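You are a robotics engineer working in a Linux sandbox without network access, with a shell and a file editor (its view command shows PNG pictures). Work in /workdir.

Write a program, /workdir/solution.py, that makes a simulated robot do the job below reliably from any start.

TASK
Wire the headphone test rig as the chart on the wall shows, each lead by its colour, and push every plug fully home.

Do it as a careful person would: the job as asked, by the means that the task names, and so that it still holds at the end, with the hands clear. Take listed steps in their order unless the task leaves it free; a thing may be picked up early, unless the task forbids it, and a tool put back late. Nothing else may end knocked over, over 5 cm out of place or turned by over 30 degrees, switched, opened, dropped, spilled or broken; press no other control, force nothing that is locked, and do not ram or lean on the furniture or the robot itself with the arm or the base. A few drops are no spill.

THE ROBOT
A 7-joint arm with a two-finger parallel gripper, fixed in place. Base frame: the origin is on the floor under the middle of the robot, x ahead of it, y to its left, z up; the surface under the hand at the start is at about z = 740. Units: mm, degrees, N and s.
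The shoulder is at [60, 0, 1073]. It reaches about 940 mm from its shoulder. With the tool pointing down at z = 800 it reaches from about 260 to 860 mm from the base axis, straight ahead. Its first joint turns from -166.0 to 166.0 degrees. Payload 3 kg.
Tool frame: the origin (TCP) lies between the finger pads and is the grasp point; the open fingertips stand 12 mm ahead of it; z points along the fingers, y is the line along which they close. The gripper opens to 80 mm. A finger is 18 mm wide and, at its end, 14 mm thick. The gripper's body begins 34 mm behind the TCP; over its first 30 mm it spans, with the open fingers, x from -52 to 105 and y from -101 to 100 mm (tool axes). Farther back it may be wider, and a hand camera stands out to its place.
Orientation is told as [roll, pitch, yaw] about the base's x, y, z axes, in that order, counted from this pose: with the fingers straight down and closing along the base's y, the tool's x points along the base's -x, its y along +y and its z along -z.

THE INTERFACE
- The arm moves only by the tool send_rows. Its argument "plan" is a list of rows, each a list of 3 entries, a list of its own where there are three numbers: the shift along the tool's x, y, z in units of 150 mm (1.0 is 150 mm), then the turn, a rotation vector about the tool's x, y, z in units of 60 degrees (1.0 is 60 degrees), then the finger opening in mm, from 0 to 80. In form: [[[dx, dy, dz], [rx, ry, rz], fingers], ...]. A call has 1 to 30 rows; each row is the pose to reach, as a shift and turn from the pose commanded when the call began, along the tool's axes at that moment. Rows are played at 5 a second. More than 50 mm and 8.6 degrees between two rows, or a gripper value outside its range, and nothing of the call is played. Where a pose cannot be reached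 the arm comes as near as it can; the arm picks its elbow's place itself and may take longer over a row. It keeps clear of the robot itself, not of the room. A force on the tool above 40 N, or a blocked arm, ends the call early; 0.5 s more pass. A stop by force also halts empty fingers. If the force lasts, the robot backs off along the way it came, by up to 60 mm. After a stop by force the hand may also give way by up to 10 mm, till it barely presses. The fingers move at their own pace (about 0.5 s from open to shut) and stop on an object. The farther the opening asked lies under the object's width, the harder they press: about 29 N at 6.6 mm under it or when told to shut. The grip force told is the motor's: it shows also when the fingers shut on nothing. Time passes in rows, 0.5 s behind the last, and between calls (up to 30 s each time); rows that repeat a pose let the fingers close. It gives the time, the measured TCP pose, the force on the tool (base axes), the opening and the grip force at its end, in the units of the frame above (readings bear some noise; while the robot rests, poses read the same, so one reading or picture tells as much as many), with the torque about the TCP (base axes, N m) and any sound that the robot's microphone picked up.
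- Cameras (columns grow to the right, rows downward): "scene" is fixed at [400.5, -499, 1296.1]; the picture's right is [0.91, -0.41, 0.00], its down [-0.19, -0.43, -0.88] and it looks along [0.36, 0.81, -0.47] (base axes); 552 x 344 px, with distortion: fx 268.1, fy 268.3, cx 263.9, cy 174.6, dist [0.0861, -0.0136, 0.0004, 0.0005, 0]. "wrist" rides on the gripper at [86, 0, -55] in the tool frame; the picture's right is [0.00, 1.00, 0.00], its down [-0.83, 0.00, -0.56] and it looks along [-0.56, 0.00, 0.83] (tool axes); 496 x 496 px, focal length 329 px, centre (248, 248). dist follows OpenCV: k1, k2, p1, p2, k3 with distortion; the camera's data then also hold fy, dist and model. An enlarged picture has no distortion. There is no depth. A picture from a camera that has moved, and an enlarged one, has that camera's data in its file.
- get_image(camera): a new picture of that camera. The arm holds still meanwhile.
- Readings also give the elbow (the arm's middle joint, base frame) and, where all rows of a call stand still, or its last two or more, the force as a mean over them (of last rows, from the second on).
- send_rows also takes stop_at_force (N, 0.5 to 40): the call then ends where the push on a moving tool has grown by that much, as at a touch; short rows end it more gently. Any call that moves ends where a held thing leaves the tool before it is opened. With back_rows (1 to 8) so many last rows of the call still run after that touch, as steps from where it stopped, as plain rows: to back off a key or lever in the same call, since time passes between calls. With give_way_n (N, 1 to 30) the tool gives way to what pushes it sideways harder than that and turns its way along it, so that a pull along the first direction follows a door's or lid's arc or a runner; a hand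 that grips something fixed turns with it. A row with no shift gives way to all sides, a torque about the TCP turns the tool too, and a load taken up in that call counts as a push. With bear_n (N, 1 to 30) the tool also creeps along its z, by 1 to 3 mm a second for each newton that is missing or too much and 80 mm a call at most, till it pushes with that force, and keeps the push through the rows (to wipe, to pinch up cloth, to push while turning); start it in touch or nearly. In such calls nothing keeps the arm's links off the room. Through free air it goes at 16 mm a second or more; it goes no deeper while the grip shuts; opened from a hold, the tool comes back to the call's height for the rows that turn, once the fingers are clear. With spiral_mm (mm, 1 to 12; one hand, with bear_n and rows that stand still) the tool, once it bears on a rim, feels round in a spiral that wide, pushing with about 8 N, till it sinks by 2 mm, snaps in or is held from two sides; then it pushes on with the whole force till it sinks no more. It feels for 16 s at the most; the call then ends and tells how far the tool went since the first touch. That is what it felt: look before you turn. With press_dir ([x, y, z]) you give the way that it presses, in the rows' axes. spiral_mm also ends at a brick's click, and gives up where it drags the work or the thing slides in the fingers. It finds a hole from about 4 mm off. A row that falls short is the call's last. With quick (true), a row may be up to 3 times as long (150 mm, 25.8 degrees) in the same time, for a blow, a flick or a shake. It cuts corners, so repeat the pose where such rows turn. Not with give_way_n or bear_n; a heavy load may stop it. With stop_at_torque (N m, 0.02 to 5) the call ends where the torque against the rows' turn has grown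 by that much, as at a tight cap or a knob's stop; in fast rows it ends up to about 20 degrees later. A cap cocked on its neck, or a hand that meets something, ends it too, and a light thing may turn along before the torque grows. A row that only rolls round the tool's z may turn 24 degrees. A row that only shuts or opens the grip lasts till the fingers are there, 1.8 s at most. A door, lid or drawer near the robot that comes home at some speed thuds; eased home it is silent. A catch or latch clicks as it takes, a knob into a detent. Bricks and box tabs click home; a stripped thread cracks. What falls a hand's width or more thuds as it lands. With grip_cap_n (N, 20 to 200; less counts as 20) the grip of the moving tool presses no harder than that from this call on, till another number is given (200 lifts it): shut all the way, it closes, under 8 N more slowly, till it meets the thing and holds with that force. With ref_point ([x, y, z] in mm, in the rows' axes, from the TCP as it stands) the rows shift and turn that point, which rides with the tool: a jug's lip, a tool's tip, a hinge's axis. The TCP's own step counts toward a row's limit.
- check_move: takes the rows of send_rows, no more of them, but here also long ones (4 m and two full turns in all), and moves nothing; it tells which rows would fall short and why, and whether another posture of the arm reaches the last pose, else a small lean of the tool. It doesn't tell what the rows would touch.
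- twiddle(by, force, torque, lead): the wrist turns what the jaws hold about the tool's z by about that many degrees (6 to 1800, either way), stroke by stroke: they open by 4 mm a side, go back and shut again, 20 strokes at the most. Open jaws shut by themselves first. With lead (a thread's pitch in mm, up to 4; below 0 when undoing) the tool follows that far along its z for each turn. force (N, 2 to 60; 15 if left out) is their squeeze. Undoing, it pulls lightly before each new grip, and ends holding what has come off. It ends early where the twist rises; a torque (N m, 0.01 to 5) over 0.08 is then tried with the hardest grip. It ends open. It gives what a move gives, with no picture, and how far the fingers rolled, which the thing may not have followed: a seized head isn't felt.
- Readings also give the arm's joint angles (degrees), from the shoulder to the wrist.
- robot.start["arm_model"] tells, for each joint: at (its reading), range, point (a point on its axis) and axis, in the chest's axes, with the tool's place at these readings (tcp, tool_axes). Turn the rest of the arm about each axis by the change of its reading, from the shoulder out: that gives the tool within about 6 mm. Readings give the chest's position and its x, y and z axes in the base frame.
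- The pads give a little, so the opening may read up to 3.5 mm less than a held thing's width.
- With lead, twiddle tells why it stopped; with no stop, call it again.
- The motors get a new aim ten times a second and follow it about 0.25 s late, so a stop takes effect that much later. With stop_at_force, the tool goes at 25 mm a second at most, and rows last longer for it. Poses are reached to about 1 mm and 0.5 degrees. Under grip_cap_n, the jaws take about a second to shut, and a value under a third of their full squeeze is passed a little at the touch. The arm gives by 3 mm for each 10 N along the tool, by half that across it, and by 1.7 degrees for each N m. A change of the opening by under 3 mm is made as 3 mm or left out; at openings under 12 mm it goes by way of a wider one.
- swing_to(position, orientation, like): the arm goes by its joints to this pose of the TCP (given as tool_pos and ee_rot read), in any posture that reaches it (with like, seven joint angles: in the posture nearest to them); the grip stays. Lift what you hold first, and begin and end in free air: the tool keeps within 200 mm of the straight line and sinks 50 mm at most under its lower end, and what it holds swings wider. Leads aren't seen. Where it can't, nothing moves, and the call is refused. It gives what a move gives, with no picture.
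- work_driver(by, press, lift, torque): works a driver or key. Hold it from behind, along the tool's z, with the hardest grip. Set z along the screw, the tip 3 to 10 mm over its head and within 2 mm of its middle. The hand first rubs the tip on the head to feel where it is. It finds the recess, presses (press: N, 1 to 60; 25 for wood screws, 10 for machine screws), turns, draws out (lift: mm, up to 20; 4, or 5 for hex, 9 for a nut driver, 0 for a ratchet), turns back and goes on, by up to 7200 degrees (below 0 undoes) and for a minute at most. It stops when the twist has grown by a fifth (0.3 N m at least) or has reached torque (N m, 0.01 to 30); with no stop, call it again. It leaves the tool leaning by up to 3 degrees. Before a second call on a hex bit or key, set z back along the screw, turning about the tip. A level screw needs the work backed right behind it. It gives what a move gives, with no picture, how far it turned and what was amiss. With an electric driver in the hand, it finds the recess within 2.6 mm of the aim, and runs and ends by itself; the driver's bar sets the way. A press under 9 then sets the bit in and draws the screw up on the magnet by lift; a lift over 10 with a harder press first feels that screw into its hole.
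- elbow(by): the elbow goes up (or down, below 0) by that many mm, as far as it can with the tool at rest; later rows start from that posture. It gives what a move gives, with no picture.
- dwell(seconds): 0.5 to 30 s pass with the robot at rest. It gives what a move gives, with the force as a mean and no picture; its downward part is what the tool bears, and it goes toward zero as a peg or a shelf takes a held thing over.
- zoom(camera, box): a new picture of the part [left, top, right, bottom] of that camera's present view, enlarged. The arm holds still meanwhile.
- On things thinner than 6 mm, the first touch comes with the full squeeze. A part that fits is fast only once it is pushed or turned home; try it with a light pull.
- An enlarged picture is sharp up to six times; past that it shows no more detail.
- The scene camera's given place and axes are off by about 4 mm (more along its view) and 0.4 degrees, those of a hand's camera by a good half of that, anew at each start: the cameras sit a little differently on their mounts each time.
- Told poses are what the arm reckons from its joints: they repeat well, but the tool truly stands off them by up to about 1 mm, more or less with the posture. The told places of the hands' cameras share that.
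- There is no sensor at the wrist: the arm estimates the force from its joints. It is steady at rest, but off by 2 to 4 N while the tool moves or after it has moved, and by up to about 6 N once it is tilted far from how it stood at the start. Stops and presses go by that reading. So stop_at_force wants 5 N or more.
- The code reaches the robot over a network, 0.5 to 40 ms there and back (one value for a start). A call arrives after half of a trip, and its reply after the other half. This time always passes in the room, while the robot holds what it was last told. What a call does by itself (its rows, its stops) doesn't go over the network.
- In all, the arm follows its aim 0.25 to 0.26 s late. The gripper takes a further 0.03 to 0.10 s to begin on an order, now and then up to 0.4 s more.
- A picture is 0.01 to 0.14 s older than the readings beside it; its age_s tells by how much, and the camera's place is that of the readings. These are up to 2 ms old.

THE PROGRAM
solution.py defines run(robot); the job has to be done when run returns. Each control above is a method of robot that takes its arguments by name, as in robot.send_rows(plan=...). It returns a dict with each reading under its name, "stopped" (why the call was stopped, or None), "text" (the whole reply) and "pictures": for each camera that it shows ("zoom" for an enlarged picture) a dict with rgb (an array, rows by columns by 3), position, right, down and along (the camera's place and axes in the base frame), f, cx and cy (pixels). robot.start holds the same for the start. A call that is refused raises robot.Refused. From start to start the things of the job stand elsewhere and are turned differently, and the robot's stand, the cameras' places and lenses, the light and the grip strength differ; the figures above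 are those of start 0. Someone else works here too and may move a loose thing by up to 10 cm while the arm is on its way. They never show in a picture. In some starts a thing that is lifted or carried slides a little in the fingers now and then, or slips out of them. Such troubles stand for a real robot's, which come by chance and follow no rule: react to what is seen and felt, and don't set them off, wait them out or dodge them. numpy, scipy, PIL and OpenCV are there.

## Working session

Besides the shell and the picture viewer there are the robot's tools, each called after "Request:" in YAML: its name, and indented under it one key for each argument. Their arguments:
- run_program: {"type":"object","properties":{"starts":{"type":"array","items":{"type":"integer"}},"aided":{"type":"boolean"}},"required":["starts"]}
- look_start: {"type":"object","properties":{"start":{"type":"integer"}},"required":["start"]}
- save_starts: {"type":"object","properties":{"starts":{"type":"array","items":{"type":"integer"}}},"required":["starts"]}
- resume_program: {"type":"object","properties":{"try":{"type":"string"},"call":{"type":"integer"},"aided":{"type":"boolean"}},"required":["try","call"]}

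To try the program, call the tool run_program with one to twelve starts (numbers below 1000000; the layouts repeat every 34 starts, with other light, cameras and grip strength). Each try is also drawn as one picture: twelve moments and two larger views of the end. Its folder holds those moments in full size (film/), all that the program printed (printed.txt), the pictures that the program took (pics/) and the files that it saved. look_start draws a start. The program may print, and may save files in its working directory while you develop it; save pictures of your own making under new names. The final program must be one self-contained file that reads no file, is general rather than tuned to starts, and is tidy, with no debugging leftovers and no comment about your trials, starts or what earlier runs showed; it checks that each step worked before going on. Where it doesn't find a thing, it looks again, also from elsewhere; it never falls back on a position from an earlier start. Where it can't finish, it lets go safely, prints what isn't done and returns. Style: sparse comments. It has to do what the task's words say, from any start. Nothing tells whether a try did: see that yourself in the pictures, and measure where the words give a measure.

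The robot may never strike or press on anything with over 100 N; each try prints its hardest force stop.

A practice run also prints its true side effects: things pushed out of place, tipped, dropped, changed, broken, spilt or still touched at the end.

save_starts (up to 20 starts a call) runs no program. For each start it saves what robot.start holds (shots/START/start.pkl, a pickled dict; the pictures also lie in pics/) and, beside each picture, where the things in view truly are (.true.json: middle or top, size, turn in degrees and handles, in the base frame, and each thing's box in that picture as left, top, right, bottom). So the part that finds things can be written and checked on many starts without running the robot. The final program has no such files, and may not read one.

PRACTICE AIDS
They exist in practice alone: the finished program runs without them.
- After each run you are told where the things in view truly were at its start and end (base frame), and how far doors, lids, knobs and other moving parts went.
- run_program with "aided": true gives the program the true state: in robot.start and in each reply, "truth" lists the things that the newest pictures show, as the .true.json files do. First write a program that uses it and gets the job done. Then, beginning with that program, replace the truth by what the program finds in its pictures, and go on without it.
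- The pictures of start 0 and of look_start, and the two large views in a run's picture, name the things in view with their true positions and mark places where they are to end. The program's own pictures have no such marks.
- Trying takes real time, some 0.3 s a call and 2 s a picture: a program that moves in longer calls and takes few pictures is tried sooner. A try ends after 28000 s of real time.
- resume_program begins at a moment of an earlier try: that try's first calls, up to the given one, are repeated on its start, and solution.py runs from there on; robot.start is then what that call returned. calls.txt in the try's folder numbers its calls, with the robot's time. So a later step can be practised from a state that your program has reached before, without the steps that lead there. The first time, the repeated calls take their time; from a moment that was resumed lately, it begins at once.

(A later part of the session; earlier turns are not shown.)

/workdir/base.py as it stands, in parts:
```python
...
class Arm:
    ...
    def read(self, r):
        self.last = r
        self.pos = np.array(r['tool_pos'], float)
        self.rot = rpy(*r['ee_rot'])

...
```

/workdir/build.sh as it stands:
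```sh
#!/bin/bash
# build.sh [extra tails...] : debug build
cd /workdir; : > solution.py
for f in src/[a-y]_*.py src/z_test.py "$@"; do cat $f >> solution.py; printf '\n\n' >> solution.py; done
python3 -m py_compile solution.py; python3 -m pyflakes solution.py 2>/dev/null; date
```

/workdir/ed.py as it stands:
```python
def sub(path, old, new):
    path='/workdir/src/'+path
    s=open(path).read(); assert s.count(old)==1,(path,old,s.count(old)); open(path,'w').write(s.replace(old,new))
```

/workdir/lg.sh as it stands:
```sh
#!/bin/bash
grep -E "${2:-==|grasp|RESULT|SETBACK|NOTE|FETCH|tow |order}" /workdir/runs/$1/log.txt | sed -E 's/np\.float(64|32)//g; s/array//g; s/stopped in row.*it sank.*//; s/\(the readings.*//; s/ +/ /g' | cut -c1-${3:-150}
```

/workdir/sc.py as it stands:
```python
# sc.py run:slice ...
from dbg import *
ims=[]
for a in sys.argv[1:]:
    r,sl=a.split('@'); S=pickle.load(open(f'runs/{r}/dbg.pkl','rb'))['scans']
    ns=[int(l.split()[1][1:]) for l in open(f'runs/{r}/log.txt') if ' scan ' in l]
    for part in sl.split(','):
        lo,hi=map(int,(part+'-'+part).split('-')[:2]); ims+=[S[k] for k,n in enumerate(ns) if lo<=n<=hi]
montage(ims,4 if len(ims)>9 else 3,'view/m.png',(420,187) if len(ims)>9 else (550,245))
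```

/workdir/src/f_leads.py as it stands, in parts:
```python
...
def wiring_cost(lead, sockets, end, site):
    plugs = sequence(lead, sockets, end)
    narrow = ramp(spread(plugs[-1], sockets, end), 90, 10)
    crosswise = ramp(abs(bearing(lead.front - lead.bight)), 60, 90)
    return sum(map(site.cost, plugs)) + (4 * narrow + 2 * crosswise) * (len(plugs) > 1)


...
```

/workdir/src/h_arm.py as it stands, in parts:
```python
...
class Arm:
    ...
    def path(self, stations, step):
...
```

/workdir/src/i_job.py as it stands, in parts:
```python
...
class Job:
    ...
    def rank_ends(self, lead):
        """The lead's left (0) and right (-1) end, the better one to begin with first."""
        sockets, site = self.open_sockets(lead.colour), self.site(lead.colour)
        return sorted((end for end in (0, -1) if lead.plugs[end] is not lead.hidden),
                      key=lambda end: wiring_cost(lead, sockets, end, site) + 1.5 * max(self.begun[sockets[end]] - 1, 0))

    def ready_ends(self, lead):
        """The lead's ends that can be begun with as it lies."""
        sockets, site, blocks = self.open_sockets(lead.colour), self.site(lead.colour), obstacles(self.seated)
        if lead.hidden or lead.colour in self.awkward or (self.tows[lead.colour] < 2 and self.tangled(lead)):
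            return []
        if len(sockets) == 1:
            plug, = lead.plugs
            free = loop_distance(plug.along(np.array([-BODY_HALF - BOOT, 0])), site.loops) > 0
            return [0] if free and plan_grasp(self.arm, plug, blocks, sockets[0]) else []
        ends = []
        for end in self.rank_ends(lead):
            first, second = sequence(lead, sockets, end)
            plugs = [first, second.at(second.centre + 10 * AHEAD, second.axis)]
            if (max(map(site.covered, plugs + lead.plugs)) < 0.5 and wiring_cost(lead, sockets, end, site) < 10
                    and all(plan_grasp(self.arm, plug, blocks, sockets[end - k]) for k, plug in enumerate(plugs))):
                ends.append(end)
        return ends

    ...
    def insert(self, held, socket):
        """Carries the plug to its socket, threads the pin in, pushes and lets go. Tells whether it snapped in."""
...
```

```bash
cd /workdir && for d in runs/021_start*; do r=$(basename $d); echo "$r faults $(grep -c FAULT $d/log.txt) setbacks $(grep -c SETBACK $d/log.txt) tows $(grep -c FETCH $d/log.txt) snag $(grep -c snagged $d/log.txt) wiggle $(grep -c wiggle $d/log.txt) left $(grep -c 'left the tool' $d/log.txt) | $(grep RESULT $d/log.txt | tail -12 | awk '{printf "%s ",$6}')"; done; grep -h "heard" runs/021_start*/log.txt | grep -o "heard: [a-z ]*" | sort | uniq -c; ls runs/021_start46/film | tail -4
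```

```text
021_start34 faults 9 setbacks 10 tows 4 snag 0 wiggle 1 left 0 | -0.3 0.3 0.2 -0.5 -0.4 -0.5 -0.4 -0.4 -0.6 -0.3 0.1 -0.3 
021_start46 faults 5 setbacks 12 tows 7 snag 1 wiggle 0 left 0 | 0.3 0.1 0.2 -0.2 -0.5 0.0 -0.7 -0.4 -0.2 -0.1 -0.1 -2.4 
021_start50 faults 5 setbacks 4 tows 4 snag 0 wiggle 2 left 0 | 0.4 0.3 0.3 0.2 -0.2 0.4 0.0 -0.2 -0.2 0.4 0.5 0.2 
021_start53 faults 5 setbacks 12 tows 11 snag 0 wiggle 0 left 0 | 0.0 0.2 0.1 -0.3 -0.4 0.0 -0.3 -0.6 -0.1 -0.3 -0.5 0.7 
021_start6 faults 9 setbacks 12 tows 8 snag 0 wiggle 0 left 0 | -0.3 -0.6 -0.2 -0.4 -0.7 -0.5 -0.2 -0.2 -0.4 -0.2 -0.4 -0.4 
021_start72 faults 3 setbacks 5 tows 5 snag 0 wiggle 0 left 0 | 0.8 1.0 0.7 0.5 1.1 0.9 0.1 0.8 0.7 0.9 0.9 0.8 
021_start77 faults 11 setbacks 16 tows 9 snag 0 wiggle 2 left 1 | 0.4 0.2 0.5 0.0 0.2 0.6 -0.1 0.0 -0.1 -0.2 -0.3 0.1 
021_start88 faults 7 setbacks 7 tows 7 snag 0 wiggle 0 left 0 | 0.9 0.4 0.7 0.4 0.5 0.5 0.3 0.4 0.0 0.4 0.5 1.0 
      4 heard: pop
    306 heard: snap
     95 heard: snap stopped in row 
      8 heard: thud
08_689s.png
09_809s.png
10_954s.png
11_1075s.png
```

View /workdir/runs/021_start46/film.png

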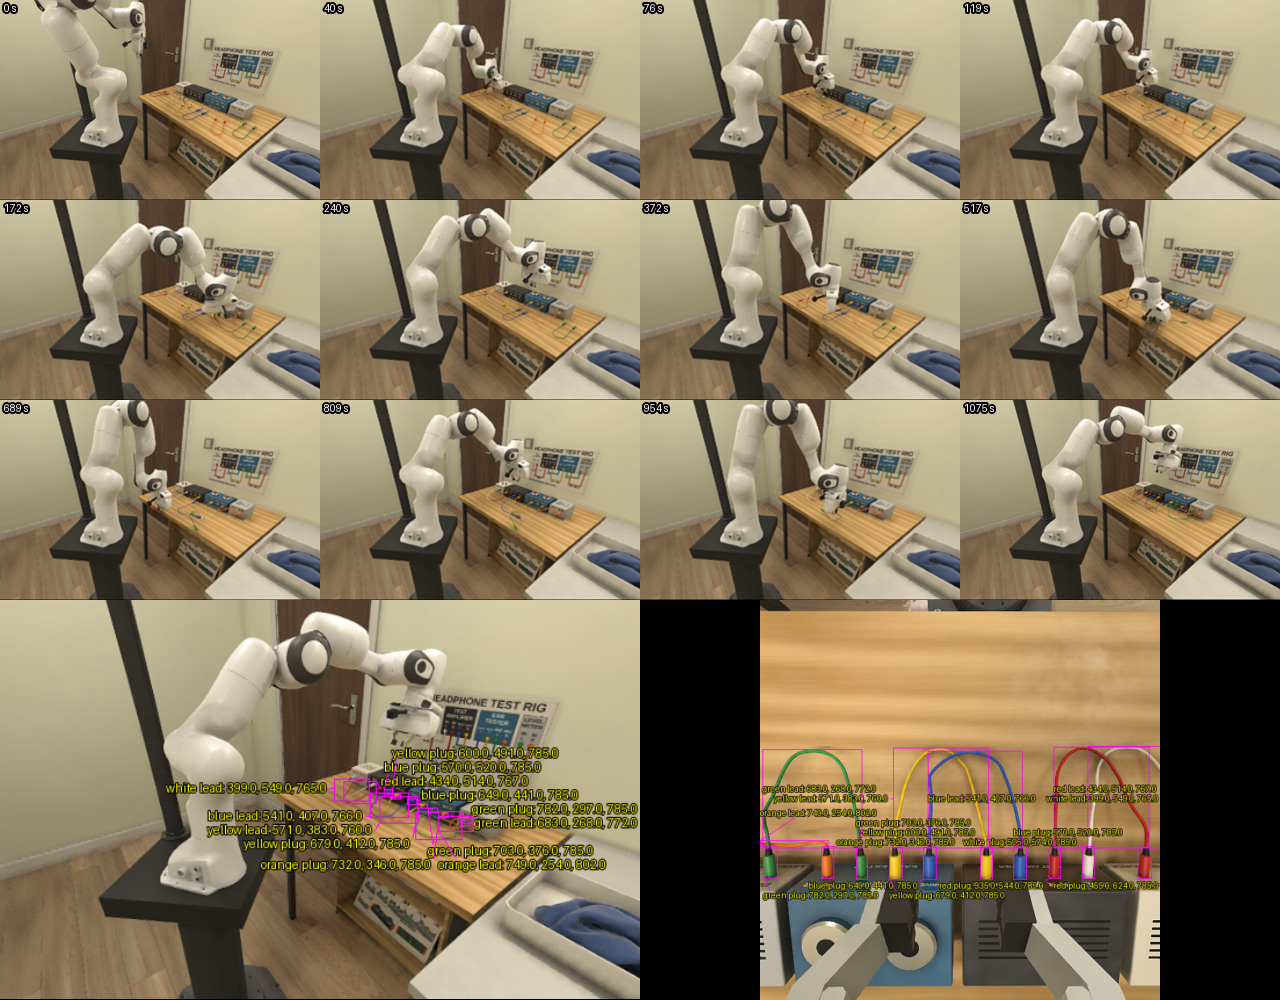

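```bash
cd /workdir && grep -n "snagged" runs/021_start46/log.txt; ./lg.sh 021_start46 "==|FAULT|SETBACK|NOTE|FETCH" 130 | awk '$1>130 && $1<560'; python3 sc.py 021_start46@100-330
```

```text
410: 462.1 #273 NOTE snagged [ -67. -267.  898.] [-1.7 -2.  -7.3]
 131.4 #80 == orange 11 [(([ -96., -240.]), 22), (([-117., -192.]), 45)] [-1, 0] 1.3
 145.0 #89 FAULT slide orange 11 -5 [-0.3 -0. -1. ]
 164.8 #102 == orange 9 [(([-107., -179.]), 50)] [0] 0.4
 205.8 #128 == yellow 7 [(([-127., 21.]), 19), (([-136., 70.]), 68)] [-1, 0] 0.0
 242.1 #150 == yellow 5 [(([-136., 68.]), 63)] [0] 0.0
 284.9 #176 == red 1 [(([-81., 349.]), -21), (([-100., 301.]), 35)] [0] 9.9
 324.8 #202 == red 3 [(([-44., 265.]), 52)] [] 12.0
 324.8 #202 SETBACK red the hand has no room at the plug
 335.6 #210 SETBACK red the second plug cannot be got at
 335.6 #210 NOTE put down [-19. 231. 791.] [-234. 231. 757.]
 335.6 #211 NOTE ['heard: pop'] None
 366.5 #220 FETCH blue [-268. -89.] [-339. -186.] -45 -18
 402.6 #236 == green 8 [(([ -30., -325.]), 2), (([ -30., -341.]), -51)] [0] 8.6
 439.1 #258 == green 10 [(([ -72., -289.]), -50)] [] 11.0
 453.7 #268 FAULT drop green 10 2 6 [ -67. -268. 826.]
 453.7 #269 NOTE ['heard: thud'] None
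 456.9 #271 SETBACK green fault
 458.0 #273 NOTE [] stopped in row 9: the force on the tool changed by as much as was asked; the commanded pose now lies on the ro
 462.1 #273 NOTE snagged [ -67. -267. 898.] [-1.7 -2. -7.3]
 472.9 #277 == green 10 [(([ -50., -252.]), -37)] [] 12.0
 477.1 #281 SETBACK green the plug is not where it was seen
 484.1 #285 == green 10 [(([ -50., -252.]), -37)] [] 12.0
 488.2 #289 SETBACK green the plug is not where it was seen
 502.2 #297 SETBACK green the second plug cannot be got at
 502.2 #297 NOTE put down [ -19. -119. 791.] [-234. -119. 758.]
 502.2 #298 NOTE ['heard: pop'] None
 518.1 #301 NOTE ['heard: thud'] None
 534.3 #307 FETCH blue [-315. -194.] [-296. -217.] 12 25
 542.3 #313 NOTE airborne
```

View /workdir/view/m.png

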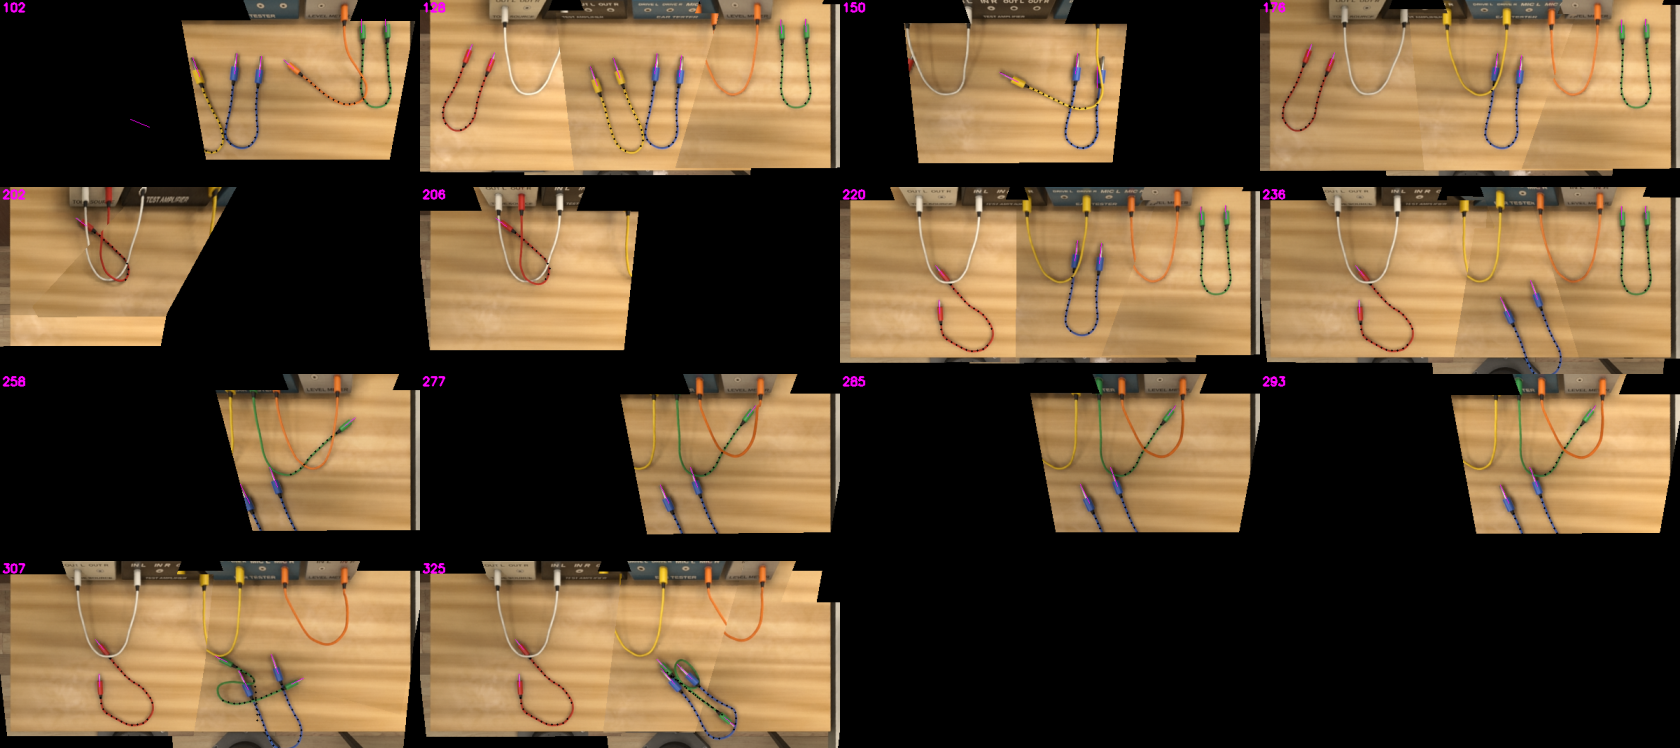

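```bash
cd /workdir && cat > t_w.py <<'E'
import re,glob,numpy as np,sys
A=[]
for d in sorted(sum([glob.glob(f'runs/{p}_start*') for p in sys.argv[1:]],[])):
    L=open(d+'/log.txt').read().splitlines()
    for k,l in enumerate(L):
        if ' == ' in l and l.count('array')==2:
            col=l.split()[3]; cost=float(l.split()[-1]); res=0; tags=[]; c2=None
            for m in L[k+1:]:
                if 'FAULT drop' in m or 'FAULT slide' in m and res==0: tags.append('fault'); break
                if ' == ' in m and res==1 and c2 is None: c2=float(m.split()[-1]); tags+=['notready'] if '] [] ' in m else []
                if 'SETBACK' in m: tags.append(f'S{res}:'+' '.join(m.split()[5:8]));  
                if 'SETBACK' in m and res==0: break
                if 'cannot be got' in m: break
                if 'FETCH' in m: tags.append('tow')
                if 'RESULT' in m and 'snap' in m: res+=1
                if res==2: break
            if tags!=['fault']: A.append((cost,c2,tags,d[5:]+':'+l.split()[1],col))
for lo,hi in (0,1),(1,2),(2,3),(3,4),(4,5),(5,7),(7,10),(10,99):
    B=[a for a in A if lo<=a[0]<hi]; print(lo,hi,len(B),'trouble',sum(bool(a[2]) for a in B),'2nd',sum(any(not t.startswith('S0') for t in a[2]) for a in B))
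for a in sorted(A,key=lambda a:a[0]):
    if any(not t.startswith('S0') for t in a[2]): print(a[0],a[1],a[2][:3],a[3],a[4])
E
python3 t_w.py 019 020 021
```

```text
0 1 52 trouble 4 2nd 1
1 2 24 trouble 3 2nd 2
2 3 13 trouble 5 2nd 2
3 4 8 trouble 3 2nd 1
4 5 11 trouble 2 2nd 0
5 7 9 trouble 4 2nd 0
7 10 7 trouble 5 2nd 5
10 99 11 trouble 9 2nd 3
0.8 0.8 ['S1:plug has slid'] 021_start6:#358 red
1.4 1.0 ['S1:plug sits at'] 019_start44:#229 blue
1.5 0.9 ['S1:plug has slid'] 021_start72:#15 white
2.5 4.1 ['S1:plug has slid'] 021_start88:#397 white
2.7 2.5 ['S1:plug sits at'] 019_start36:#63 blue
3.7 6.3 ['S1:leads are in', 'tow', 'S1:plug sits at'] 019_start40:#345 blue
8.1 11.4 ['notready', 'S1:hand has no', 'S1:second plug cannot'] 019_start54:#117 green
8.5 11.3 ['notready', 'S1:hand has no', 'S1:second plug cannot'] 019_start38:#189 green
8.5 11.6 ['notready', 'S1:hand has no', 'S1:second plug cannot'] 021_start72:#229 green
8.6 11.0 ['notready', 'fault'] 021_start46:#236 green
9.9 12.0 ['notready', 'S1:hand has no', 'S1:second plug cannot'] 021_start46:#176 red
10.3 8.0 ['S1:plug is not', 'S1:plug is not', 'tow'] 019_start43:#337 orange
12.5 2.5 ['S1:plug sits at', 'S1:fingers do not', 'tow'] 021_start46:#434 blue
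16.4 9.0 ['notready', 'S1:plug sits at'] 019_start54:#352 white
```

```bash
cd /workdir && cat > /tmp/e.py <<'E'
import sys; sys.path.insert(0,'/workdir')
from ed import sub
sub('i_job.py', """        ends = []
        for end in self.rank_ends(lead):""", """        ends, limit = [], 6 + 1.5 * self.tows[lead.colour]
        for end in self.rank_ends(lead):""")
sub('i_job.py', "wiring_cost(lead, sockets, end, site) < 10\n", "wiring_cost(lead, sockets, end, site) < limit\n")
E
python3 /tmp/e.py; ./build.sh
```

```text
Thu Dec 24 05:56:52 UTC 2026
```

Request:
run_program:
  starts: [114,106,122,105,107,110,115,116,117,120,123,124]
  aided: true

```text
start 114: the program ran to its end; ended at 690 s after 404 calls; force stops 0; side effects: none; picture: runs/022_start114/film.png
truly, at the start (base frame, mm): white lead middle [406.0, 483.0, 743.0]; white plug middle [473.0, 559.0, 746.0], turned -56.0 degrees; white plug middle [502.0, 516.0, 746.0], turned -56.0 degrees; red lead middle [246.0, 596.0, 743.0]; red plug middle [325.0, 659.0, 746.0], turned -66.0 degrees; red plug middle [346.0, 611.0, 746.0], turned -66.0 degrees; blue lead middle [523.0, 267.0, 743.0]; blue plug middle [589.0, 353.0, 747.0], turned -51.0 degrees; blue plug middle [622.0, 313.0, 747.0], turned -51.0 degrees; yellow lead middle [459.0, 320.0, 743.0]; yellow plug middle [481.0, 427.0, 747.0], turned -25.0 degrees; yellow plug middle [528.0, 404.0, 747.0], turned -25.0 degrees; green lead middle [788.0, 129.0, 743.0]; green plug middle [836.0, 219.0, 746.0], turned -43.0 degrees; green plug middle [874.0, 183.0, 746.0], turned -43.0 degrees; orange lead middle [668.0, 152.0, 743.0]
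truly, at the end (base frame, mm): white lead middle [398.0, 548.0, 766.0]; white plug middle [426.0, 653.0, 785.0], turned -45.0 degrees; white plug middle [505.0, 574.0, 785.0], turned -44.0 degrees; red lead middle [428.0, 519.0, 767.0]; red plug middle [455.0, 624.0, 785.0], turned -45.0 degrees; red plug middle [535.0, 544.0, 785.0], turned -45.0 degrees; blue lead middle [538.0, 409.0, 766.0]; blue plug middle [570.0, 520.0, 785.0], turned -45.0 degrees; blue plug middle [649.0, 441.0, 785.0], turned -45.0 degrees; yellow lead middle [566.0, 380.0, 767.0]; yellow plug middle [600.0, 491.0, 785.0], turned -45.0 degrees; yellow plug middle [679.0, 411.0, 785.0], turned -44.0 degrees; green lead middle [676.0, 270.0, 768.0]; green plug middle [703.0, 376.0, 785.0], turned -45.0 degrees; green plug middle [782.0, 297.0, 785.0], turned -45.0 degrees; orange lead middle [706.0, 240.0, 766.0]
seated 12

start 106: the program ran to its end; ended at 872 s after 495 calls; force stops 0; side effects: none; picture: runs/022_start106/film.png
truly, at the start (base frame, mm): white lead middle [422.0, 334.0, 743.0]; white plug middle [499.0, 399.0, 746.0], turned -65.0 degrees; white plug middle [522.0, 352.0, 746.0], turned -65.0 degrees; red lead middle [321.0, 317.0, 743.0]; red plug middle [356.0, 412.0, 746.0], turned -34.0 degrees; red plug middle [398.0, 383.0, 746.0], turned -37.0 degrees; blue lead middle [610.0, 184.0, 744.0]; blue plug middle [698.0, 249.0, 747.0], turned -67.0 degrees; blue plug middle [716.0, 201.0, 747.0], turned -65.0 degrees; yellow lead middle [564.0, 200.0, 744.0]; yellow plug middle [565.0, 309.0, 747.0], turned -15.0 degrees; yellow plug middle [616.0, 297.0, 747.0], turned -15.0 degrees; green lead middle [783.0, -83.0, 743.0]; green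 plug middle [819.0, 12.0, 746.0], turned -36.0 degrees; green plug middle [861.0, -18.0, 746.0], turned -36.0 degrees; orange lead middle [641.0, 53.0, 743.0]
truly, at the end (base frame, mm): white lead middle [470.0, 407.0, 765.0]; white plug middle [496.0, 512.0, 785.0], turned -45.0 degrees; white plug middle [576.0, 433.0, 785.0], turned -45.0 degrees; red lead middle [500.0, 376.0, 768.0]; red plug middle [526.0, 482.0, 785.0], turned -45.0 degrees; red plug middle [605.0, 403.0, 785.0], turned -45.0 degrees; blue lead middle [608.0, 267.0, 767.0]; blue plug middle [641.0, 379.0, 785.0], turned -45.0 degrees; blue plug middle [720.0, 300.0, 785.0], turned -45.0 degrees; yellow lead middle [638.0, 238.0, 765.0]; yellow plug middle [670.0, 349.0, 785.0], turned -45.0 degrees; yellow plug middle [750.0, 270.0, 785.0], turned -45.0 degrees; green lead middle [747.0, 128.0, 766.0]; green plug middle [774.0, 235.0, 785.0], turned -45.0 degrees; green plug middle [853.0, 155.0, 785.0], turned -45.0 degrees; orange lead middle [778.0, 99.0, 765.0]
seated 12

start 122: the program ran to its end; ended at 776 s after 438 calls; force stops 0; side effects: none; picture: runs/022_start122/film.png
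truly, at the start (base frame, mm): white lead middle [360.0, 302.0, 745.0]; white plug middle [412.0, 396.0, 746.0], turned -44.0 degrees; white plug middle [437.0, 354.0, 746.0], turned -36.0 degrees; red lead middle [294.0, 434.0, 743.0]; blue lead middle [522.0, 106.0, 743.0]; blue plug middle [562.0, 207.0, 747.0], turned -36.0 degrees; blue plug middle [605.0, 176.0, 747.0], turned -36.0 degrees; yellow lead middle [428.0, 270.0, 744.0]; yellow plug middle [515.0, 336.0, 747.0], turned -63.0 degrees; yellow plug middle [536.0, 288.0, 747.0], turned -67.0 degrees; green lead middle [729.0, -79.0, 743.0]; green plug middle [760.0, 18.0, 746.0], turned -33.0 degrees; green plug middle [803.0, -10.0, 746.0], turned -33.0 degrees; orange lead middle [694.0, -1.0, 743.0]; orange plug middle [710.0, 99.0, 746.0], turned -24.0 degrees; orange plug middle [757.0, 78.0, 746.0], turned -24.0 degrees
truly, at the end (base frame, mm): white lead middle [446.0, 406.0, 777.0]; white plug middle [505.0, 433.0, 785.0], turned -44.0 degrees; red lead middle [453.0, 377.0, 768.0]; red plug middle [455.0, 482.0, 785.0], turned -45.0 degrees; red plug middle [535.0, 403.0, 785.0], turned -45.0 degrees; blue lead middle [538.0, 269.0, 764.0]; blue plug middle [570.0, 379.0, 785.0], turned -45.0 degrees; blue plug middle [649.0, 300.0, 785.0], turned -45.0 degrees; yellow lead middle [578.0, 231.0, 767.0]; yellow plug middle [600.0, 349.0, 785.0], turned -45.0 degrees; yellow plug middle [679.0, 270.0, 785.0], turned -45.0 degrees; green lead middle [676.0, 129.0, 768.0]; green plug middle [703.0, 235.0, 785.0], turned -45.0 degrees; green plug middle [782.0, 156.0, 785.0], turned -45.0 degrees; orange lead middle [705.0, 101.0, 765.0]; orange plug middle [733.0, 205.0, 785.0], turned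 -45.0 degrees
seated 12

start 105: the program ran to its end; ended at 567 s after 351 calls; force stops 0; side effects: none; picture: runs/022_start105/film.png
truly, at the start (base frame, mm): white lead middle [241.0, 371.0, 743.0]; white plug middle [302.0, 452.0, 746.0], turned -51.0 degrees; white plug middle [334.0, 412.0, 746.0], turned -51.0 degrees; red lead middle [168.0, 395.0, 743.0]; red plug middle [210.0, 486.0, 746.0], turned -40.0 degrees; red plug middle [250.0, 453.0, 746.0], turned -40.0 degrees; blue lead middle [404.0, 232.0, 743.0]; blue plug middle [483.0, 307.0, 747.0], turned -59.0 degrees; blue plug middle [510.0, 262.0, 747.0], turned -61.0 degrees; yellow lead middle [334.0, 254.0, 744.0]; yellow plug middle [375.0, 360.0, 747.0], turned -29.0 degrees; yellow plug middle [415.0, 322.0, 747.0], turned -37.0 degrees; green lead middle [662.0, 57.0, 743.0]; green plug middle [741.0, 120.0, 746.0], turned -66.0 degrees; green plug middle [762.0, 72.0, 746.0], turned -66.0 degrees; orange lead middle [525.0, 118.0, 743.0]
truly, at the end (base frame, mm): white lead middle [328.0, 477.0, 767.0]; white plug middle [434.0, 503.0, 785.0], turned -45.0 degrees; red lead middle [358.0, 446.0, 769.0]; red plug middle [385.0, 553.0, 785.0], turned -45.0 degrees; red plug middle [464.0, 474.0, 785.0], turned -45.0 degrees; blue lead middle [467.0, 339.0, 765.0]; blue plug middle [499.0, 450.0, 785.0], turned -45.0 degrees; blue plug middle [578.0, 371.0, 785.0], turned -45.0 degrees; yellow lead middle [498.0, 307.0, 767.0]; yellow plug middle [529.0, 420.0, 785.0], turned -45.0 degrees; yellow plug middle [608.0, 341.0, 785.0], turned -45.0 degrees; green lead middle [606.0, 199.0, 769.0]; green plug middle [632.0, 305.0, 785.0], turned -45.0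 degrees; green plug middle [711.0, 226.0, 785.0], turned -45.0 degrees; orange lead middle [636.0, 169.0, 768.0]; orange plug middle [662.0, 276.0, 785.0], turned -45.0 degrees
seated 12

start 107: the program ran to its end; ended at 690 s after 402 calls; force stops 0; side effects: none; picture: runs/022_start107/film.png
truly, at the start (base frame, mm): white lead middle [362.0, 384.0, 743.0]; white plug middle [357.0, 486.0, 746.0], turned -12.0 degrees; white plug middle [408.0, 475.0, 746.0], turned -12.0 degrees; red lead middle [321.0, 494.0, 743.0]; red plug middle [345.0, 590.0, 746.0], turned -25.0 degrees; red plug middle [393.0, 568.0, 746.0], turned -25.0 degrees; blue lead middle [487.0, 188.0, 744.0]; blue plug middle [524.0, 291.0, 747.0], turned -34.0 degrees; blue plug middle [567.0, 262.0, 747.0], turned -34.0 degrees; yellow lead middle [455.0, 349.0, 743.0]; yellow plug middle [510.0, 444.0, 747.0], turned -44.0 degrees; yellow plug middle [547.0, 408.0, 747.0], turned -44.0 degrees; green lead middle [687.0, 107.0, 743.0]; green plug middle [718.0, 204.0, 746.0], turned -32.0 degrees; green plug middle [761.0, 176.0, 746.0], turned -32.0 degrees; orange lead middle [570.0, 252.0, 743.0]
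truly, at the end (base frame, mm): white lead middle [363.0, 514.0, 764.0]; white plug middle [390.0, 618.0, 785.0], turned -45.0 degrees; white plug middle [469.0, 539.0, 785.0], turned -45.0 degrees; red lead middle [389.0, 487.0, 768.0]; red plug middle [420.0, 588.0, 785.0], turned -45.0 degrees; red plug middle [499.0, 509.0, 785.0], turned -45.0 degrees; blue lead middle [502.0, 374.0, 766.0]; blue plug middle [535.0, 485.0, 785.0], turned -45.0 degrees; blue plug middle [614.0, 406.0, 785.0], turned -45.0 degrees; yellow lead middle [530.0, 345.0, 766.0]; yellow plug middle [564.0, 455.0, 785.0], turned -45.0 degrees; yellow plug middle [643.0, 376.0, 785.0], turned -45.0 degrees; green lead middle [641.0, 234.0, 768.0]; green plug middle [668.0, 341.0, 785.0], turned -45.0 degrees; green plug middle [747.0, 262.0, 785.0], turned -45.0 degrees; orange lead middle [671.0, 205.0, 767.0]
seated 12

start 110: the program ran to its end; ended at 758 s after 421 calls; force stops 0; side effects: none; picture: runs/022_start110/film.png
truly, at the start (base frame, mm): white lead middle [484.0, 324.0, 743.0]; white plug middle [530.0, 415.0, 746.0], turned -42.0 degrees; white plug middle [569.0, 380.0, 746.0], turned -42.0 degrees; red lead middle [214.0, 487.0, 743.0]; red plug middle [277.0, 567.0, 746.0], turned -53.0 degrees; red plug middle [308.0, 525.0, 746.0], turned -53.0 degrees; blue lead middle [540.0, 218.0, 745.0]; blue plug middle [586.0, 320.0, 747.0], turned -35.0 degrees; blue plug middle [623.0, 283.0, 747.0], turned -39.0 degrees; yellow lead middle [391.0, 285.0, 744.0]; yellow plug middle [443.0, 381.0, 747.0], turned -42.0 degrees; yellow plug middle [481.0, 346.0, 747.0], turned -42.0 degrees; green lead middle [695.0, 116.0, 743.0]; green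 plug middle [783.0, 167.0, 746.0], turned -75.0 degrees; green plug middle [797.0, 117.0, 746.0], turned -75.0 degrees; orange lead middle [604.0, 189.0, 743.0]
truly, at the end (base frame, mm): white lead middle [399.0, 477.0, 765.0]; white plug middle [426.0, 583.0, 785.0], turned -44.0 degrees; white plug middle [505.0, 503.0, 785.0], turned -45.0 degrees; red lead middle [428.0, 447.0, 768.0]; red plug middle [455.0, 553.0, 785.0], turned -45.0 degrees; red plug middle [535.0, 474.0, 785.0], turned -45.0 degrees; blue lead middle [538.0, 338.0, 767.0]; blue plug middle [570.0, 450.0, 785.0], turned -45.0 degrees; blue plug middle [649.0, 370.0, 785.0], turned -45.0 degrees; yellow lead middle [591.0, 379.0, 786.0]; yellow plug middle [679.0, 341.0, 785.0], turned 135.0 degrees; yellow plug middle [597.0, 418.0, 785.0], turned 136.0 degrees; green lead middle [676.0, 199.0, 769.0]; green plug middle [703.0, 305.0, 785.0], turned -45.0 degrees; green plug middle [782.0, 226.0, 785.0], turned -45.0 degrees; orange lead middle [706.0, 170.0, 767.0]
seated 12

start 115: the program ran to its end; ended at 683 s after 406 calls; force stops 0; side effects: none; picture: runs/022_start115/film.png
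truly, at the start (base frame, mm): white lead middle [295.0, 318.0, 744.0]; white plug middle [349.0, 402.0, 746.0], turned -47.0 degrees; white plug middle [382.0, 370.0, 746.0], turned -49.0 degrees; red lead middle [199.0, 456.0, 743.0]; red plug middle [259.0, 538.0, 746.0], turned -51.0 degrees; red plug middle [291.0, 497.0, 746.0], turned -51.0 degrees; blue lead middle [503.0, 220.0, 743.0]; blue plug middle [580.0, 296.0, 747.0], turned -59.0 degrees; blue plug middle [607.0, 252.0, 747.0], turned -59.0 degrees; yellow lead middle [340.0, 294.0, 743.0]; yellow plug middle [440.0, 339.0, 747.0], turned -80.0 degrees; yellow plug middle [448.0, 287.0, 747.0], turned -79.0 degrees; green lead middle [750.0, -2.0, 743.0]; green plug middle [800.0, 86.0, 746.0], turned -44.0 degrees; green plug middle [837.0, 50.0, 746.0], turned -44.0 degrees; orange lead middle [637.0, 76.0, 743.0]
truly, at the end (base frame, mm): white lead middle [363.0, 442.0, 766.0]; white plug middle [390.0, 547.0, 785.0], turned -45.0 degrees; white plug middle [469.0, 468.0, 785.0], turned -45.0 degrees; red lead middle [393.0, 412.0, 768.0]; red plug middle [420.0, 518.0, 785.0], turned -45.0 degrees; red plug middle [499.0, 438.0, 785.0], turned -45.0 degrees; blue lead middle [503.0, 302.0, 766.0]; blue plug middle [535.0, 414.0, 785.0], turned -45.0 degrees; blue plug middle [614.0, 335.0, 785.0], turned -45.0 degrees; yellow lead middle [533.0, 273.0, 765.0]; yellow plug middle [564.0, 385.0, 785.0], turned -45.0 degrees; yellow plug middle [643.0, 305.0, 785.0], turned -45.0 degrees; green lead middle [641.0, 164.0, 767.0]; green plug middle [668.0, 270.0, 785.0], turned -45.0 degrees; green plug middle [747.0, 191.0, 785.0], turned -45.0 degrees; orange lead middle [671.0, 134.0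, 766.0]
seated 12

start 116: the program ran to its end; ended at 758 s after 447 calls; force stops 0; side effects: none; picture: runs/022_start116/film.png
truly, at the start (base frame, mm): white lead middle [239.0, 396.0, 743.0]; white plug middle [337.0, 424.0, 746.0], turned -59.0 degrees; red lead middle [183.0, 455.0, 743.0]; blue lead middle [369.0, 184.0, 743.0]; blue plug middle [465.0, 236.0, 747.0], turned -75.0 degrees; blue plug middle [478.0, 186.0, 747.0], turned -75.0 degrees; yellow lead middle [294.0, 278.0, 743.0]; yellow plug middle [377.0, 348.0, 747.0], turned -64.0 degrees; yellow plug middle [400.0, 302.0, 747.0], turned -64.0 degrees; green lead middle [491.0, -28.0, 743.0]; green plug middle [552.0, 53.0, 746.0], turned -52.0 degrees; green plug middle [584.0, 12.0, 746.0], turned -52.0 degrees; orange lead middle [570.0, 66.0, 743.0]; orange plug middle [592.0, 165.0, 746.0], turned -28.0 degrees; orange plug middle [638.0, 141.0, 746.0], turned -28.0 degrees
truly, at the end (base frame, mm): white lead middle [292.0, 442.0, 768.0]; white plug middle [399.0, 468.0, 785.0], turned -46.0 degrees; red lead middle [322.0, 412.0, 769.0]; red plug middle [349.0, 518.0, 785.0], turned -45.0 degrees; red plug middle [428.0, 438.0, 785.0], turned -45.0 degrees; blue lead middle [429.0, 308.0, 767.0]; blue plug middle [464.0, 414.0, 785.0], turned -45.0 degrees; blue plug middle [543.0, 335.0, 785.0], turned -45.0 degrees; yellow lead middle [462.0, 273.0, 764.0]; yellow plug middle [494.0, 385.0, 785.0], turned -45.0 degrees; yellow plug middle [573.0, 305.0, 785.0], turned -45.0 degrees; green lead middle [570.0, 165.0, 765.0]; green plug middle [597.0, 270.0, 785.0], turned -45.0 degrees; green plug middle [676.0, 191.0, 785.0], turned -45.0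 degrees; orange lead middle [599.0, 135.0, 768.0]; orange plug middle [626.0, 240.0, 785.0], turned -45.0 degrees
seated 12

start 117: the program ran to its end; ended at 655 s after 385 calls; force stops 0; side effects: none; picture: runs/022_start117/film.png
truly, at the start (base frame, mm): white lead middle [456.0, 275.0, 743.0]; white plug middle [537.0, 337.0, 746.0], turned -37.0 degrees; red lead middle [324.0, 442.0, 743.0]; blue lead middle [581.0, 85.0, 745.0]; blue plug middle [642.0, 177.0, 747.0], turned -49.0 degrees; blue plug middle [677.0, 133.0, 747.0], turned -46.0 degrees; yellow lead middle [508.0, 176.0, 743.0]; yellow plug middle [559.0, 272.0, 747.0], turned -42.0 degrees; yellow plug middle [598.0, 238.0, 747.0], turned -42.0 degrees; green lead middle [808.0, -178.0, 743.0]; green plug middle [802.0, -76.0, 746.0], turned -12.0 degrees; green plug middle [853.0, -87.0, 746.0], turned -12.0 degrees; orange lead middle [660.0, 75.0, 743.0]; orange plug middle [736.0, 134.0, 746.0], turned -70.0 degrees; orange plug middle [765.0, 89.0, 746.0], turned -70.0 degrees
truly, at the end (base frame, mm): white lead middle [470.0, 335.0, 767.0]; white plug middle [576.0, 362.0, 785.0], turned -45.0 degrees; red lead middle [499.0, 306.0, 770.0]; red plug middle [526.0, 411.0, 785.0], turned -45.0 degrees; red plug middle [605.0, 332.0, 785.0], turned -45.0 degrees; blue lead middle [609.0, 197.0, 766.0]; blue plug middle [641.0, 308.0, 785.0], turned -45.0 degrees; blue plug middle [720.0, 229.0, 785.0], turned -45.0 degrees; yellow lead middle [637.0, 169.0, 767.0]; yellow plug middle [670.0, 279.0, 785.0], turned -45.0 degrees; yellow plug middle [750.0, 199.0, 785.0], turned -45.0 degrees; green lead middle [746.0, 58.0, 769.0]; green plug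 middle [774.0, 164.0, 785.0], turned -45.0 degrees; green plug middle [853.0, 85.0, 785.0], turned -45.0 degrees; orange lead middle [777.0, 28.0, 767.0]; orange plug middle [803.0, 134.0, 785.0], turned -45.0 degrees
seated 12

start 120: the program ran to its end; ended at 737 s after 434 calls; force stops 0; side effects: none; picture: runs/022_start120/film.png
truly, at the start (base frame, mm): white lead middle [300.0, 315.0, 743.0]; white plug middle [372.0, 386.0, 746.0], turned -61.0 degrees; white plug middle [398.0, 340.0, 746.0], turned -60.0 degrees; red lead middle [359.0, 397.0, 743.0]; red plug middle [415.0, 448.0, 746.0], turned -32.0 degrees; red plug middle [459.0, 420.0, 746.0], turned -32.0 degrees; blue lead middle [485.0, 168.0, 743.0]; blue plug middle [579.0, 222.0, 747.0], turned -74.0 degrees; blue plug middle [593.0, 172.0, 747.0], turned -74.0 degrees; yellow lead middle [410.0, 251.0, 743.0]; yellow plug middle [495.0, 319.0, 747.0], turned -65.0 degrees; yellow plug middle [517.0, 272.0, 747.0], turned -65.0 degrees; green lead middle [723.0, -8.0, 743.0]; green plug middle [749.0, 90.0, 746.0], turned -30.0 degrees; green plug middle [794.0, 64.0, 746.0], turned -30.0 degrees; orange lead middle [632.0, 66.0, 743.0]
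truly, at the end (base frame, mm): white lead middle [398.0, 408.0, 765.0]; white plug middle [426.0, 512.0, 785.0], turned -45.0 degrees; white plug middle [505.0, 433.0, 785.0], turned -45.0 degrees; red lead middle [416.0, 404.0, 771.0]; red plug middle [455.0, 482.0, 785.0], turned -45.0 degrees; red plug middle [535.0, 403.0, 785.0], turned -45.0 degrees; blue lead middle [540.0, 266.0, 766.0]; blue plug middle [570.0, 379.0, 785.0], turned -45.0 degrees; blue plug middle [649.0, 300.0, 785.0], turned -45.0 degrees; yellow lead middle [568.0, 238.0, 764.0]; yellow plug middle [600.0, 349.0, 785.0], turned -45.0 degrees; yellow plug middle [679.0, 270.0, 785.0], turned -45.0 degrees; green lead middle [676.0, 128.0, 768.0]; green plug middle [703.0, 235.0, 785.0], turned -45.0 degrees; green plug middle [782.0, 155.0, 785.0], turned -45.0 degrees; orange lead middle [707.0, 99.0, 766.0]
seated 12

start 123: the program ran to its end; ended at 783 s after 441 calls; force stops 0; side effects: none; picture: runs/022_start123/film.png
truly, at the start (base frame, mm): white lead middle [453.0, 394.0, 743.0]; white plug middle [461.0, 492.0, 746.0], turned -14.0 degrees; white plug middle [512.0, 479.0, 746.0], turned -14.0 degrees; red lead middle [364.0, 505.0, 743.0]; red plug middle [419.0, 590.0, 746.0], turned -48.0 degrees; red plug middle [454.0, 552.0, 746.0], turned -48.0 degrees; blue lead middle [497.0, 284.0, 743.0]; blue plug middle [591.0, 339.0, 747.0], turned -74.0 degrees; blue plug middle [604.0, 290.0, 747.0], turned -69.0 degrees; yellow lead middle [482.0, 298.0, 746.0]; yellow plug middle [498.0, 396.0, 747.0], turned -30.0 degrees; yellow plug middle [552.0, 392.0, 747.0], turned -27.0 degrees; green lead middle [739.0, 99.0, 743.0]; green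 plug middle [813.0, 169.0, 746.0], turned -62.0 degrees; green plug middle [838.0, 123.0, 746.0], turned -62.0 degrees; orange lead middle [676.0, 88.0, 744.0]
truly, at the end (base frame, mm): white lead middle [429.0, 518.0, 769.0]; white plug middle [461.0, 618.0, 785.0], turned -45.0 degrees; white plug middle [540.0, 539.0, 785.0], turned -45.0 degrees; red lead middle [465.0, 482.0, 767.0]; red plug middle [491.0, 588.0, 785.0], turned -45.0 degrees; red plug middle [570.0, 509.0, 785.0], turned -45.0 degrees; blue lead middle [572.0, 374.0, 767.0]; blue plug middle [605.0, 485.0, 785.0], turned -45.0 degrees; blue plug middle [684.0, 406.0, 785.0], turned -45.0 degrees; yellow lead middle [614.0, 338.0, 765.0]; yellow plug middle [635.0, 455.0, 785.0], turned -45.0 degrees; yellow plug middle [714.0, 376.0, 785.0], turned -45.0 degrees; green lead middle [712.0, 234.0, 769.0]; green plug middle [738.0, 341.0, 785.0], turned -45.0 degrees; green plug middle [817.0, 262.0, 785.0], turned -45.0 degrees; orange lead middle [742.0, 205.0, 767.0]
seated 12

start 124: the program ran to its end; ended at 595 s after 364 calls; force stops 0; side effects: none; picture: runs/022_start124/film.png
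truly, at the start (base frame, mm): white lead middle [329.0, 420.0, 743.0]; white plug middle [402.0, 490.0, 746.0], turned -61.0 degrees; white plug middle [427.0, 445.0, 746.0], turned -61.0 degrees; red lead middle [402.0, 489.0, 743.0]; red plug middle [450.0, 578.0, 746.0], turned -44.0 degrees; red plug middle [488.0, 542.0, 746.0], turned -44.0 degrees; blue lead middle [539.0, 308.0, 743.0]; blue plug middle [623.0, 377.0, 747.0], turned -64.0 degrees; blue plug middle [645.0, 330.0, 747.0], turned -64.0 degrees; yellow lead middle [481.0, 384.0, 743.0]; yellow plug middle [539.0, 476.0, 747.0], turned -46.0 degrees; yellow plug middle [575.0, 439.0, 747.0], turned -46.0 degrees; green lead middle [827.0, 76.0, 743.0]; green plug middle [835.0, 177.0, 746.0], turned -20.0 degrees; green plug middle [884.0, 160.0, 746.0], turned -20.0 degrees; orange lead middle [667.0, 144.0, 743.0]
truly, at the end (base frame, mm): white lead middle [434.0, 513.0, 766.0]; white plug middle [461.0, 618.0, 785.0], turned -45.0 degrees; white plug middle [540.0, 539.0, 785.0], turned -45.0 degrees; red lead middle [463.0, 484.0, 768.0]; red plug middle [491.0, 588.0, 785.0], turned -45.0 degrees; red plug middle [570.0, 509.0, 785.0], turned -45.0 degrees; blue lead middle [574.0, 373.0, 767.0]; blue plug middle [605.0, 485.0, 785.0], turned -45.0 degrees; blue plug middle [684.0, 406.0, 785.0], turned -45.0 degrees; yellow lead middle [603.0, 344.0, 766.0]; yellow plug middle [635.0, 455.0, 785.0], turned -45.0 degrees; yellow plug middle [714.0, 376.0, 785.0], turned -45.0 degrees; green lead middle [711.0, 235.0, 768.0]; green plug middle [738.0, 341.0, 785.0], turned -45.0 degrees; green plug middle [817.0, 262.0, 785.0], turned -45.0 degrees; orange lead middle [742.0, 205.0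, 766.0]
seated 12
```

```bash
cd /workdir && cat > sum.sh <<'E'
#!/bin/bash
for d in /workdir/runs/$1_start*; do r=$(basename $d); echo "$r faults $(grep -c FAULT $d/log.txt) setbacks $(grep -c SETBACK $d/log.txt) tows $(grep -c FETCH $d/log.txt) air $(grep -c airborne $d/log.txt) unplug $(grep -c 'heard: pop' $d/log.txt) snag $(grep -c snagged $d/log.txt) wiggle $(grep -c wiggle $d/log.txt) left $(grep -c 'left the tool' $d/log.txt) thud $(grep -c 'NOTE.*thud' $d/log.txt) | $(grep RESULT $d/log.txt | tail -12 | awk '{printf "%s ",$6}')"; done; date
E
chmod +x sum.sh; ./sum.sh 022; ./lg.sh 022_start110 "==|SETBACK|NOTE|FETCH|RESULT yellow|order" 140 | tail -32; python3 sc.py 022_start110@150-430
```

```text
022_start105 faults 0 setbacks 0 tows 2 air 0 unplug 0 snag 0 wiggle 1 left 0 thud 0 | 0.4 -0.2 0.0 -0.2 -0.1 -0.1 -0.3 -0.4 -0.6 -0.9 -0.5 -0.3 
022_start106 faults 0 setbacks 4 tows 7 air 2 unplug 1 snag 0 wiggle 0 left 3 thud 0 | 0.0 0.2 0.3 -0.2 -0.1 -0.2 0.2 -0.2 -0.3 0.2 0.5 -0.2 
022_start107 faults 0 setbacks 1 tows 4 air 0 unplug 0 snag 0 wiggle 1 left 0 thud 0 | 1.1 0.6 0.5 1.0 0.1 0.3 0.1 0.7 0.2 0.5 0.1 0.1 
022_start110 faults 0 setbacks 1 tows 5 air 2 unplug 0 snag 0 wiggle 2 left 0 thud 0 | 0.1 -0.2 -0.1 -0.2 -0.3 3.1 -1.8 -0.1 -0.2 -0.4 -0.2 -0.2 
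022_start114 faults 0 setbacks 2 tows 3 air 0 unplug 0 snag 0 wiggle 0 left 0 thud 0 | 0.6 0.7 0.8 0.6 0.6 0.6 0.4 0.6 0.4 0.7 0.8 0.6 
022_start115 faults 0 setbacks 2 tows 3 air 0 unplug 1 snag 0 wiggle 0 left 0 thud 0 | 0.0 -0.4 -0.1 -0.2 -0.2 -0.2 -0.8 -0.6 -0.9 -0.2 -0.4 -0.5 
022_start116 faults 0 setbacks 3 tows 5 air 0 unplug 1 snag 0 wiggle 0 left 0 thud 0 | -0.3 -0.1 -0.4 -0.1 -0.7 -0.1 -0.3 -0.2 -0.7 -0.5 0.0 -0.6 
022_start117 faults 0 setbacks 0 tows 4 air 0 unplug 0 snag 0 wiggle 2 left 0 thud 0 | 0.5 0.0 0.6 0.4 -0.1 0.1 0.3 0.4 -0.2 0.0 -0.1 -0.1 
022_start120 faults 0 setbacks 2 tows 5 air 0 unplug 0 snag 0 wiggle 0 left 1 thud 0 | 0.3 0.5 -0.1 0.1 0.4 0.0 0.1 -0.2 -0.3 0.1 -0.2 -0.4 
022_start122 faults 0 setbacks 3 tows 8 air 1 unplug 0 snag 0 wiggle 0 left 0 thud 0 | -0.1 0.4 -0.1 0.2 -0.8 -0.8 -0.6 -0.7 -0.8 -1.6 -0.7 -0.5 
022_start123 faults 0 setbacks 1 tows 7 air 1 unplug 0 snag 0 wiggle 0 left 0 thud 0 | 0.7 0.6 -0.1 0.5 0.2 0.1 0.2 0.3 0.3 0.1 -0.1 -0.1 
022_start124 faults 0 setbacks 0 tows 3 air 0 unplug 0 snag 0 wiggle 0 left 0 thud 0 | -0.1 -0.4 -0.4 0.0 0.1 -0.1 -0.5 -0.3 -0.3 -0.4 -0.1 -0.5 
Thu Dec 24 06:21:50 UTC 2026
 251.8 #148 order [('orange', 1)] 0.0 under []
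 251.8 #148 == orange 9 [(([ -59., -154.]), 31)] [0] 2.6
 292.2 #174 order [('green', 0), ('yellow', 0), ('red', 0)] 3.1 under []
 292.2 #174 FETCH green [-195. -205.] [-314. -32.] 24 9
 329.2 #190 order [('green', 1), ('yellow', 0), ('red', 0)] 2.0 under []
 329.2 #190 == green 8 [(([-184., -117.]), -39), (([-187., -174.]), -87)] [0, -1] 2.3
 363.4 #212 order [('green', 1)] 0.0 under []
 363.4 #212 == green 10 [(([-259., -193.]), -118)] [0] 2.5
 401.8 #234 order [('yellow', 0), ('red', 0)] 2.1 under []
 401.8 #234 FETCH yellow [-267. 194.] [-308. -12.] 49 106
 436.0 #246 NOTE unwind [-91.9, 23.8, 113.1, 154.1, -34.7, 41.3, -100.6] [39.2, 30.6, -6.5, 81.5, -1.9, 93.6, -12.0]
 440.0 #250 order [('red', 0), ('yellow', 0)] 2.1 under []
 440.0 #250 FETCH red [-281. 338.] [-325. 260.] -47 -22
 471.4 #266 order [('red', 1), ('yellow', 0)] 1.0 under []
 471.4 #266 == red 3 [(([-184., 285.]), 14), (([-160., 306.]), 80)] [-1] 1.0
 505.8 #288 order [('red', 1)] 0.0 under []
 505.8 #288 == red 1 [(([-182., 300.]), 93)] [0] 0.7
 542.0 #310 order [('yellow', 0)] 1.1 under []
 542.0 #310 FETCH yellow [-292. -29.] [-286. -58.] 6 13
 550.2 #316 NOTE airborne
 590.2 #324 order [('yellow', 0)] 1.1 under []
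 590.2 #324 FETCH yellow [-296. -66.] [-325. -61.] 9 -1
 598.4 #330 NOTE airborne
 637.8 #340 order [('yellow', 1)] 1.0 under []
 637.8 #340 == yellow 7 [(([-214., 0.]), 30), (([-95., -89.]), -7)] [-1] 9.4
 667.8 #359 RESULT yellow 7 -0.3 0.97 heard: snap
 673.1 #362 order [('yellow', 1)] 2.0 under []
 673.1 #362 == yellow 5 [(([-182., -114.]), -133)] [0] 0.7
 711.6 #382 RESULT yellow 5 2.7 0.98 
 727.7 #393 RESULT yellow 5 3.3 0.98 
 741.1 #406 RESULT yellow 5 3.1 0.97 
 744.1 #410 RESULT yellow 7 -0.1 0.96 
```

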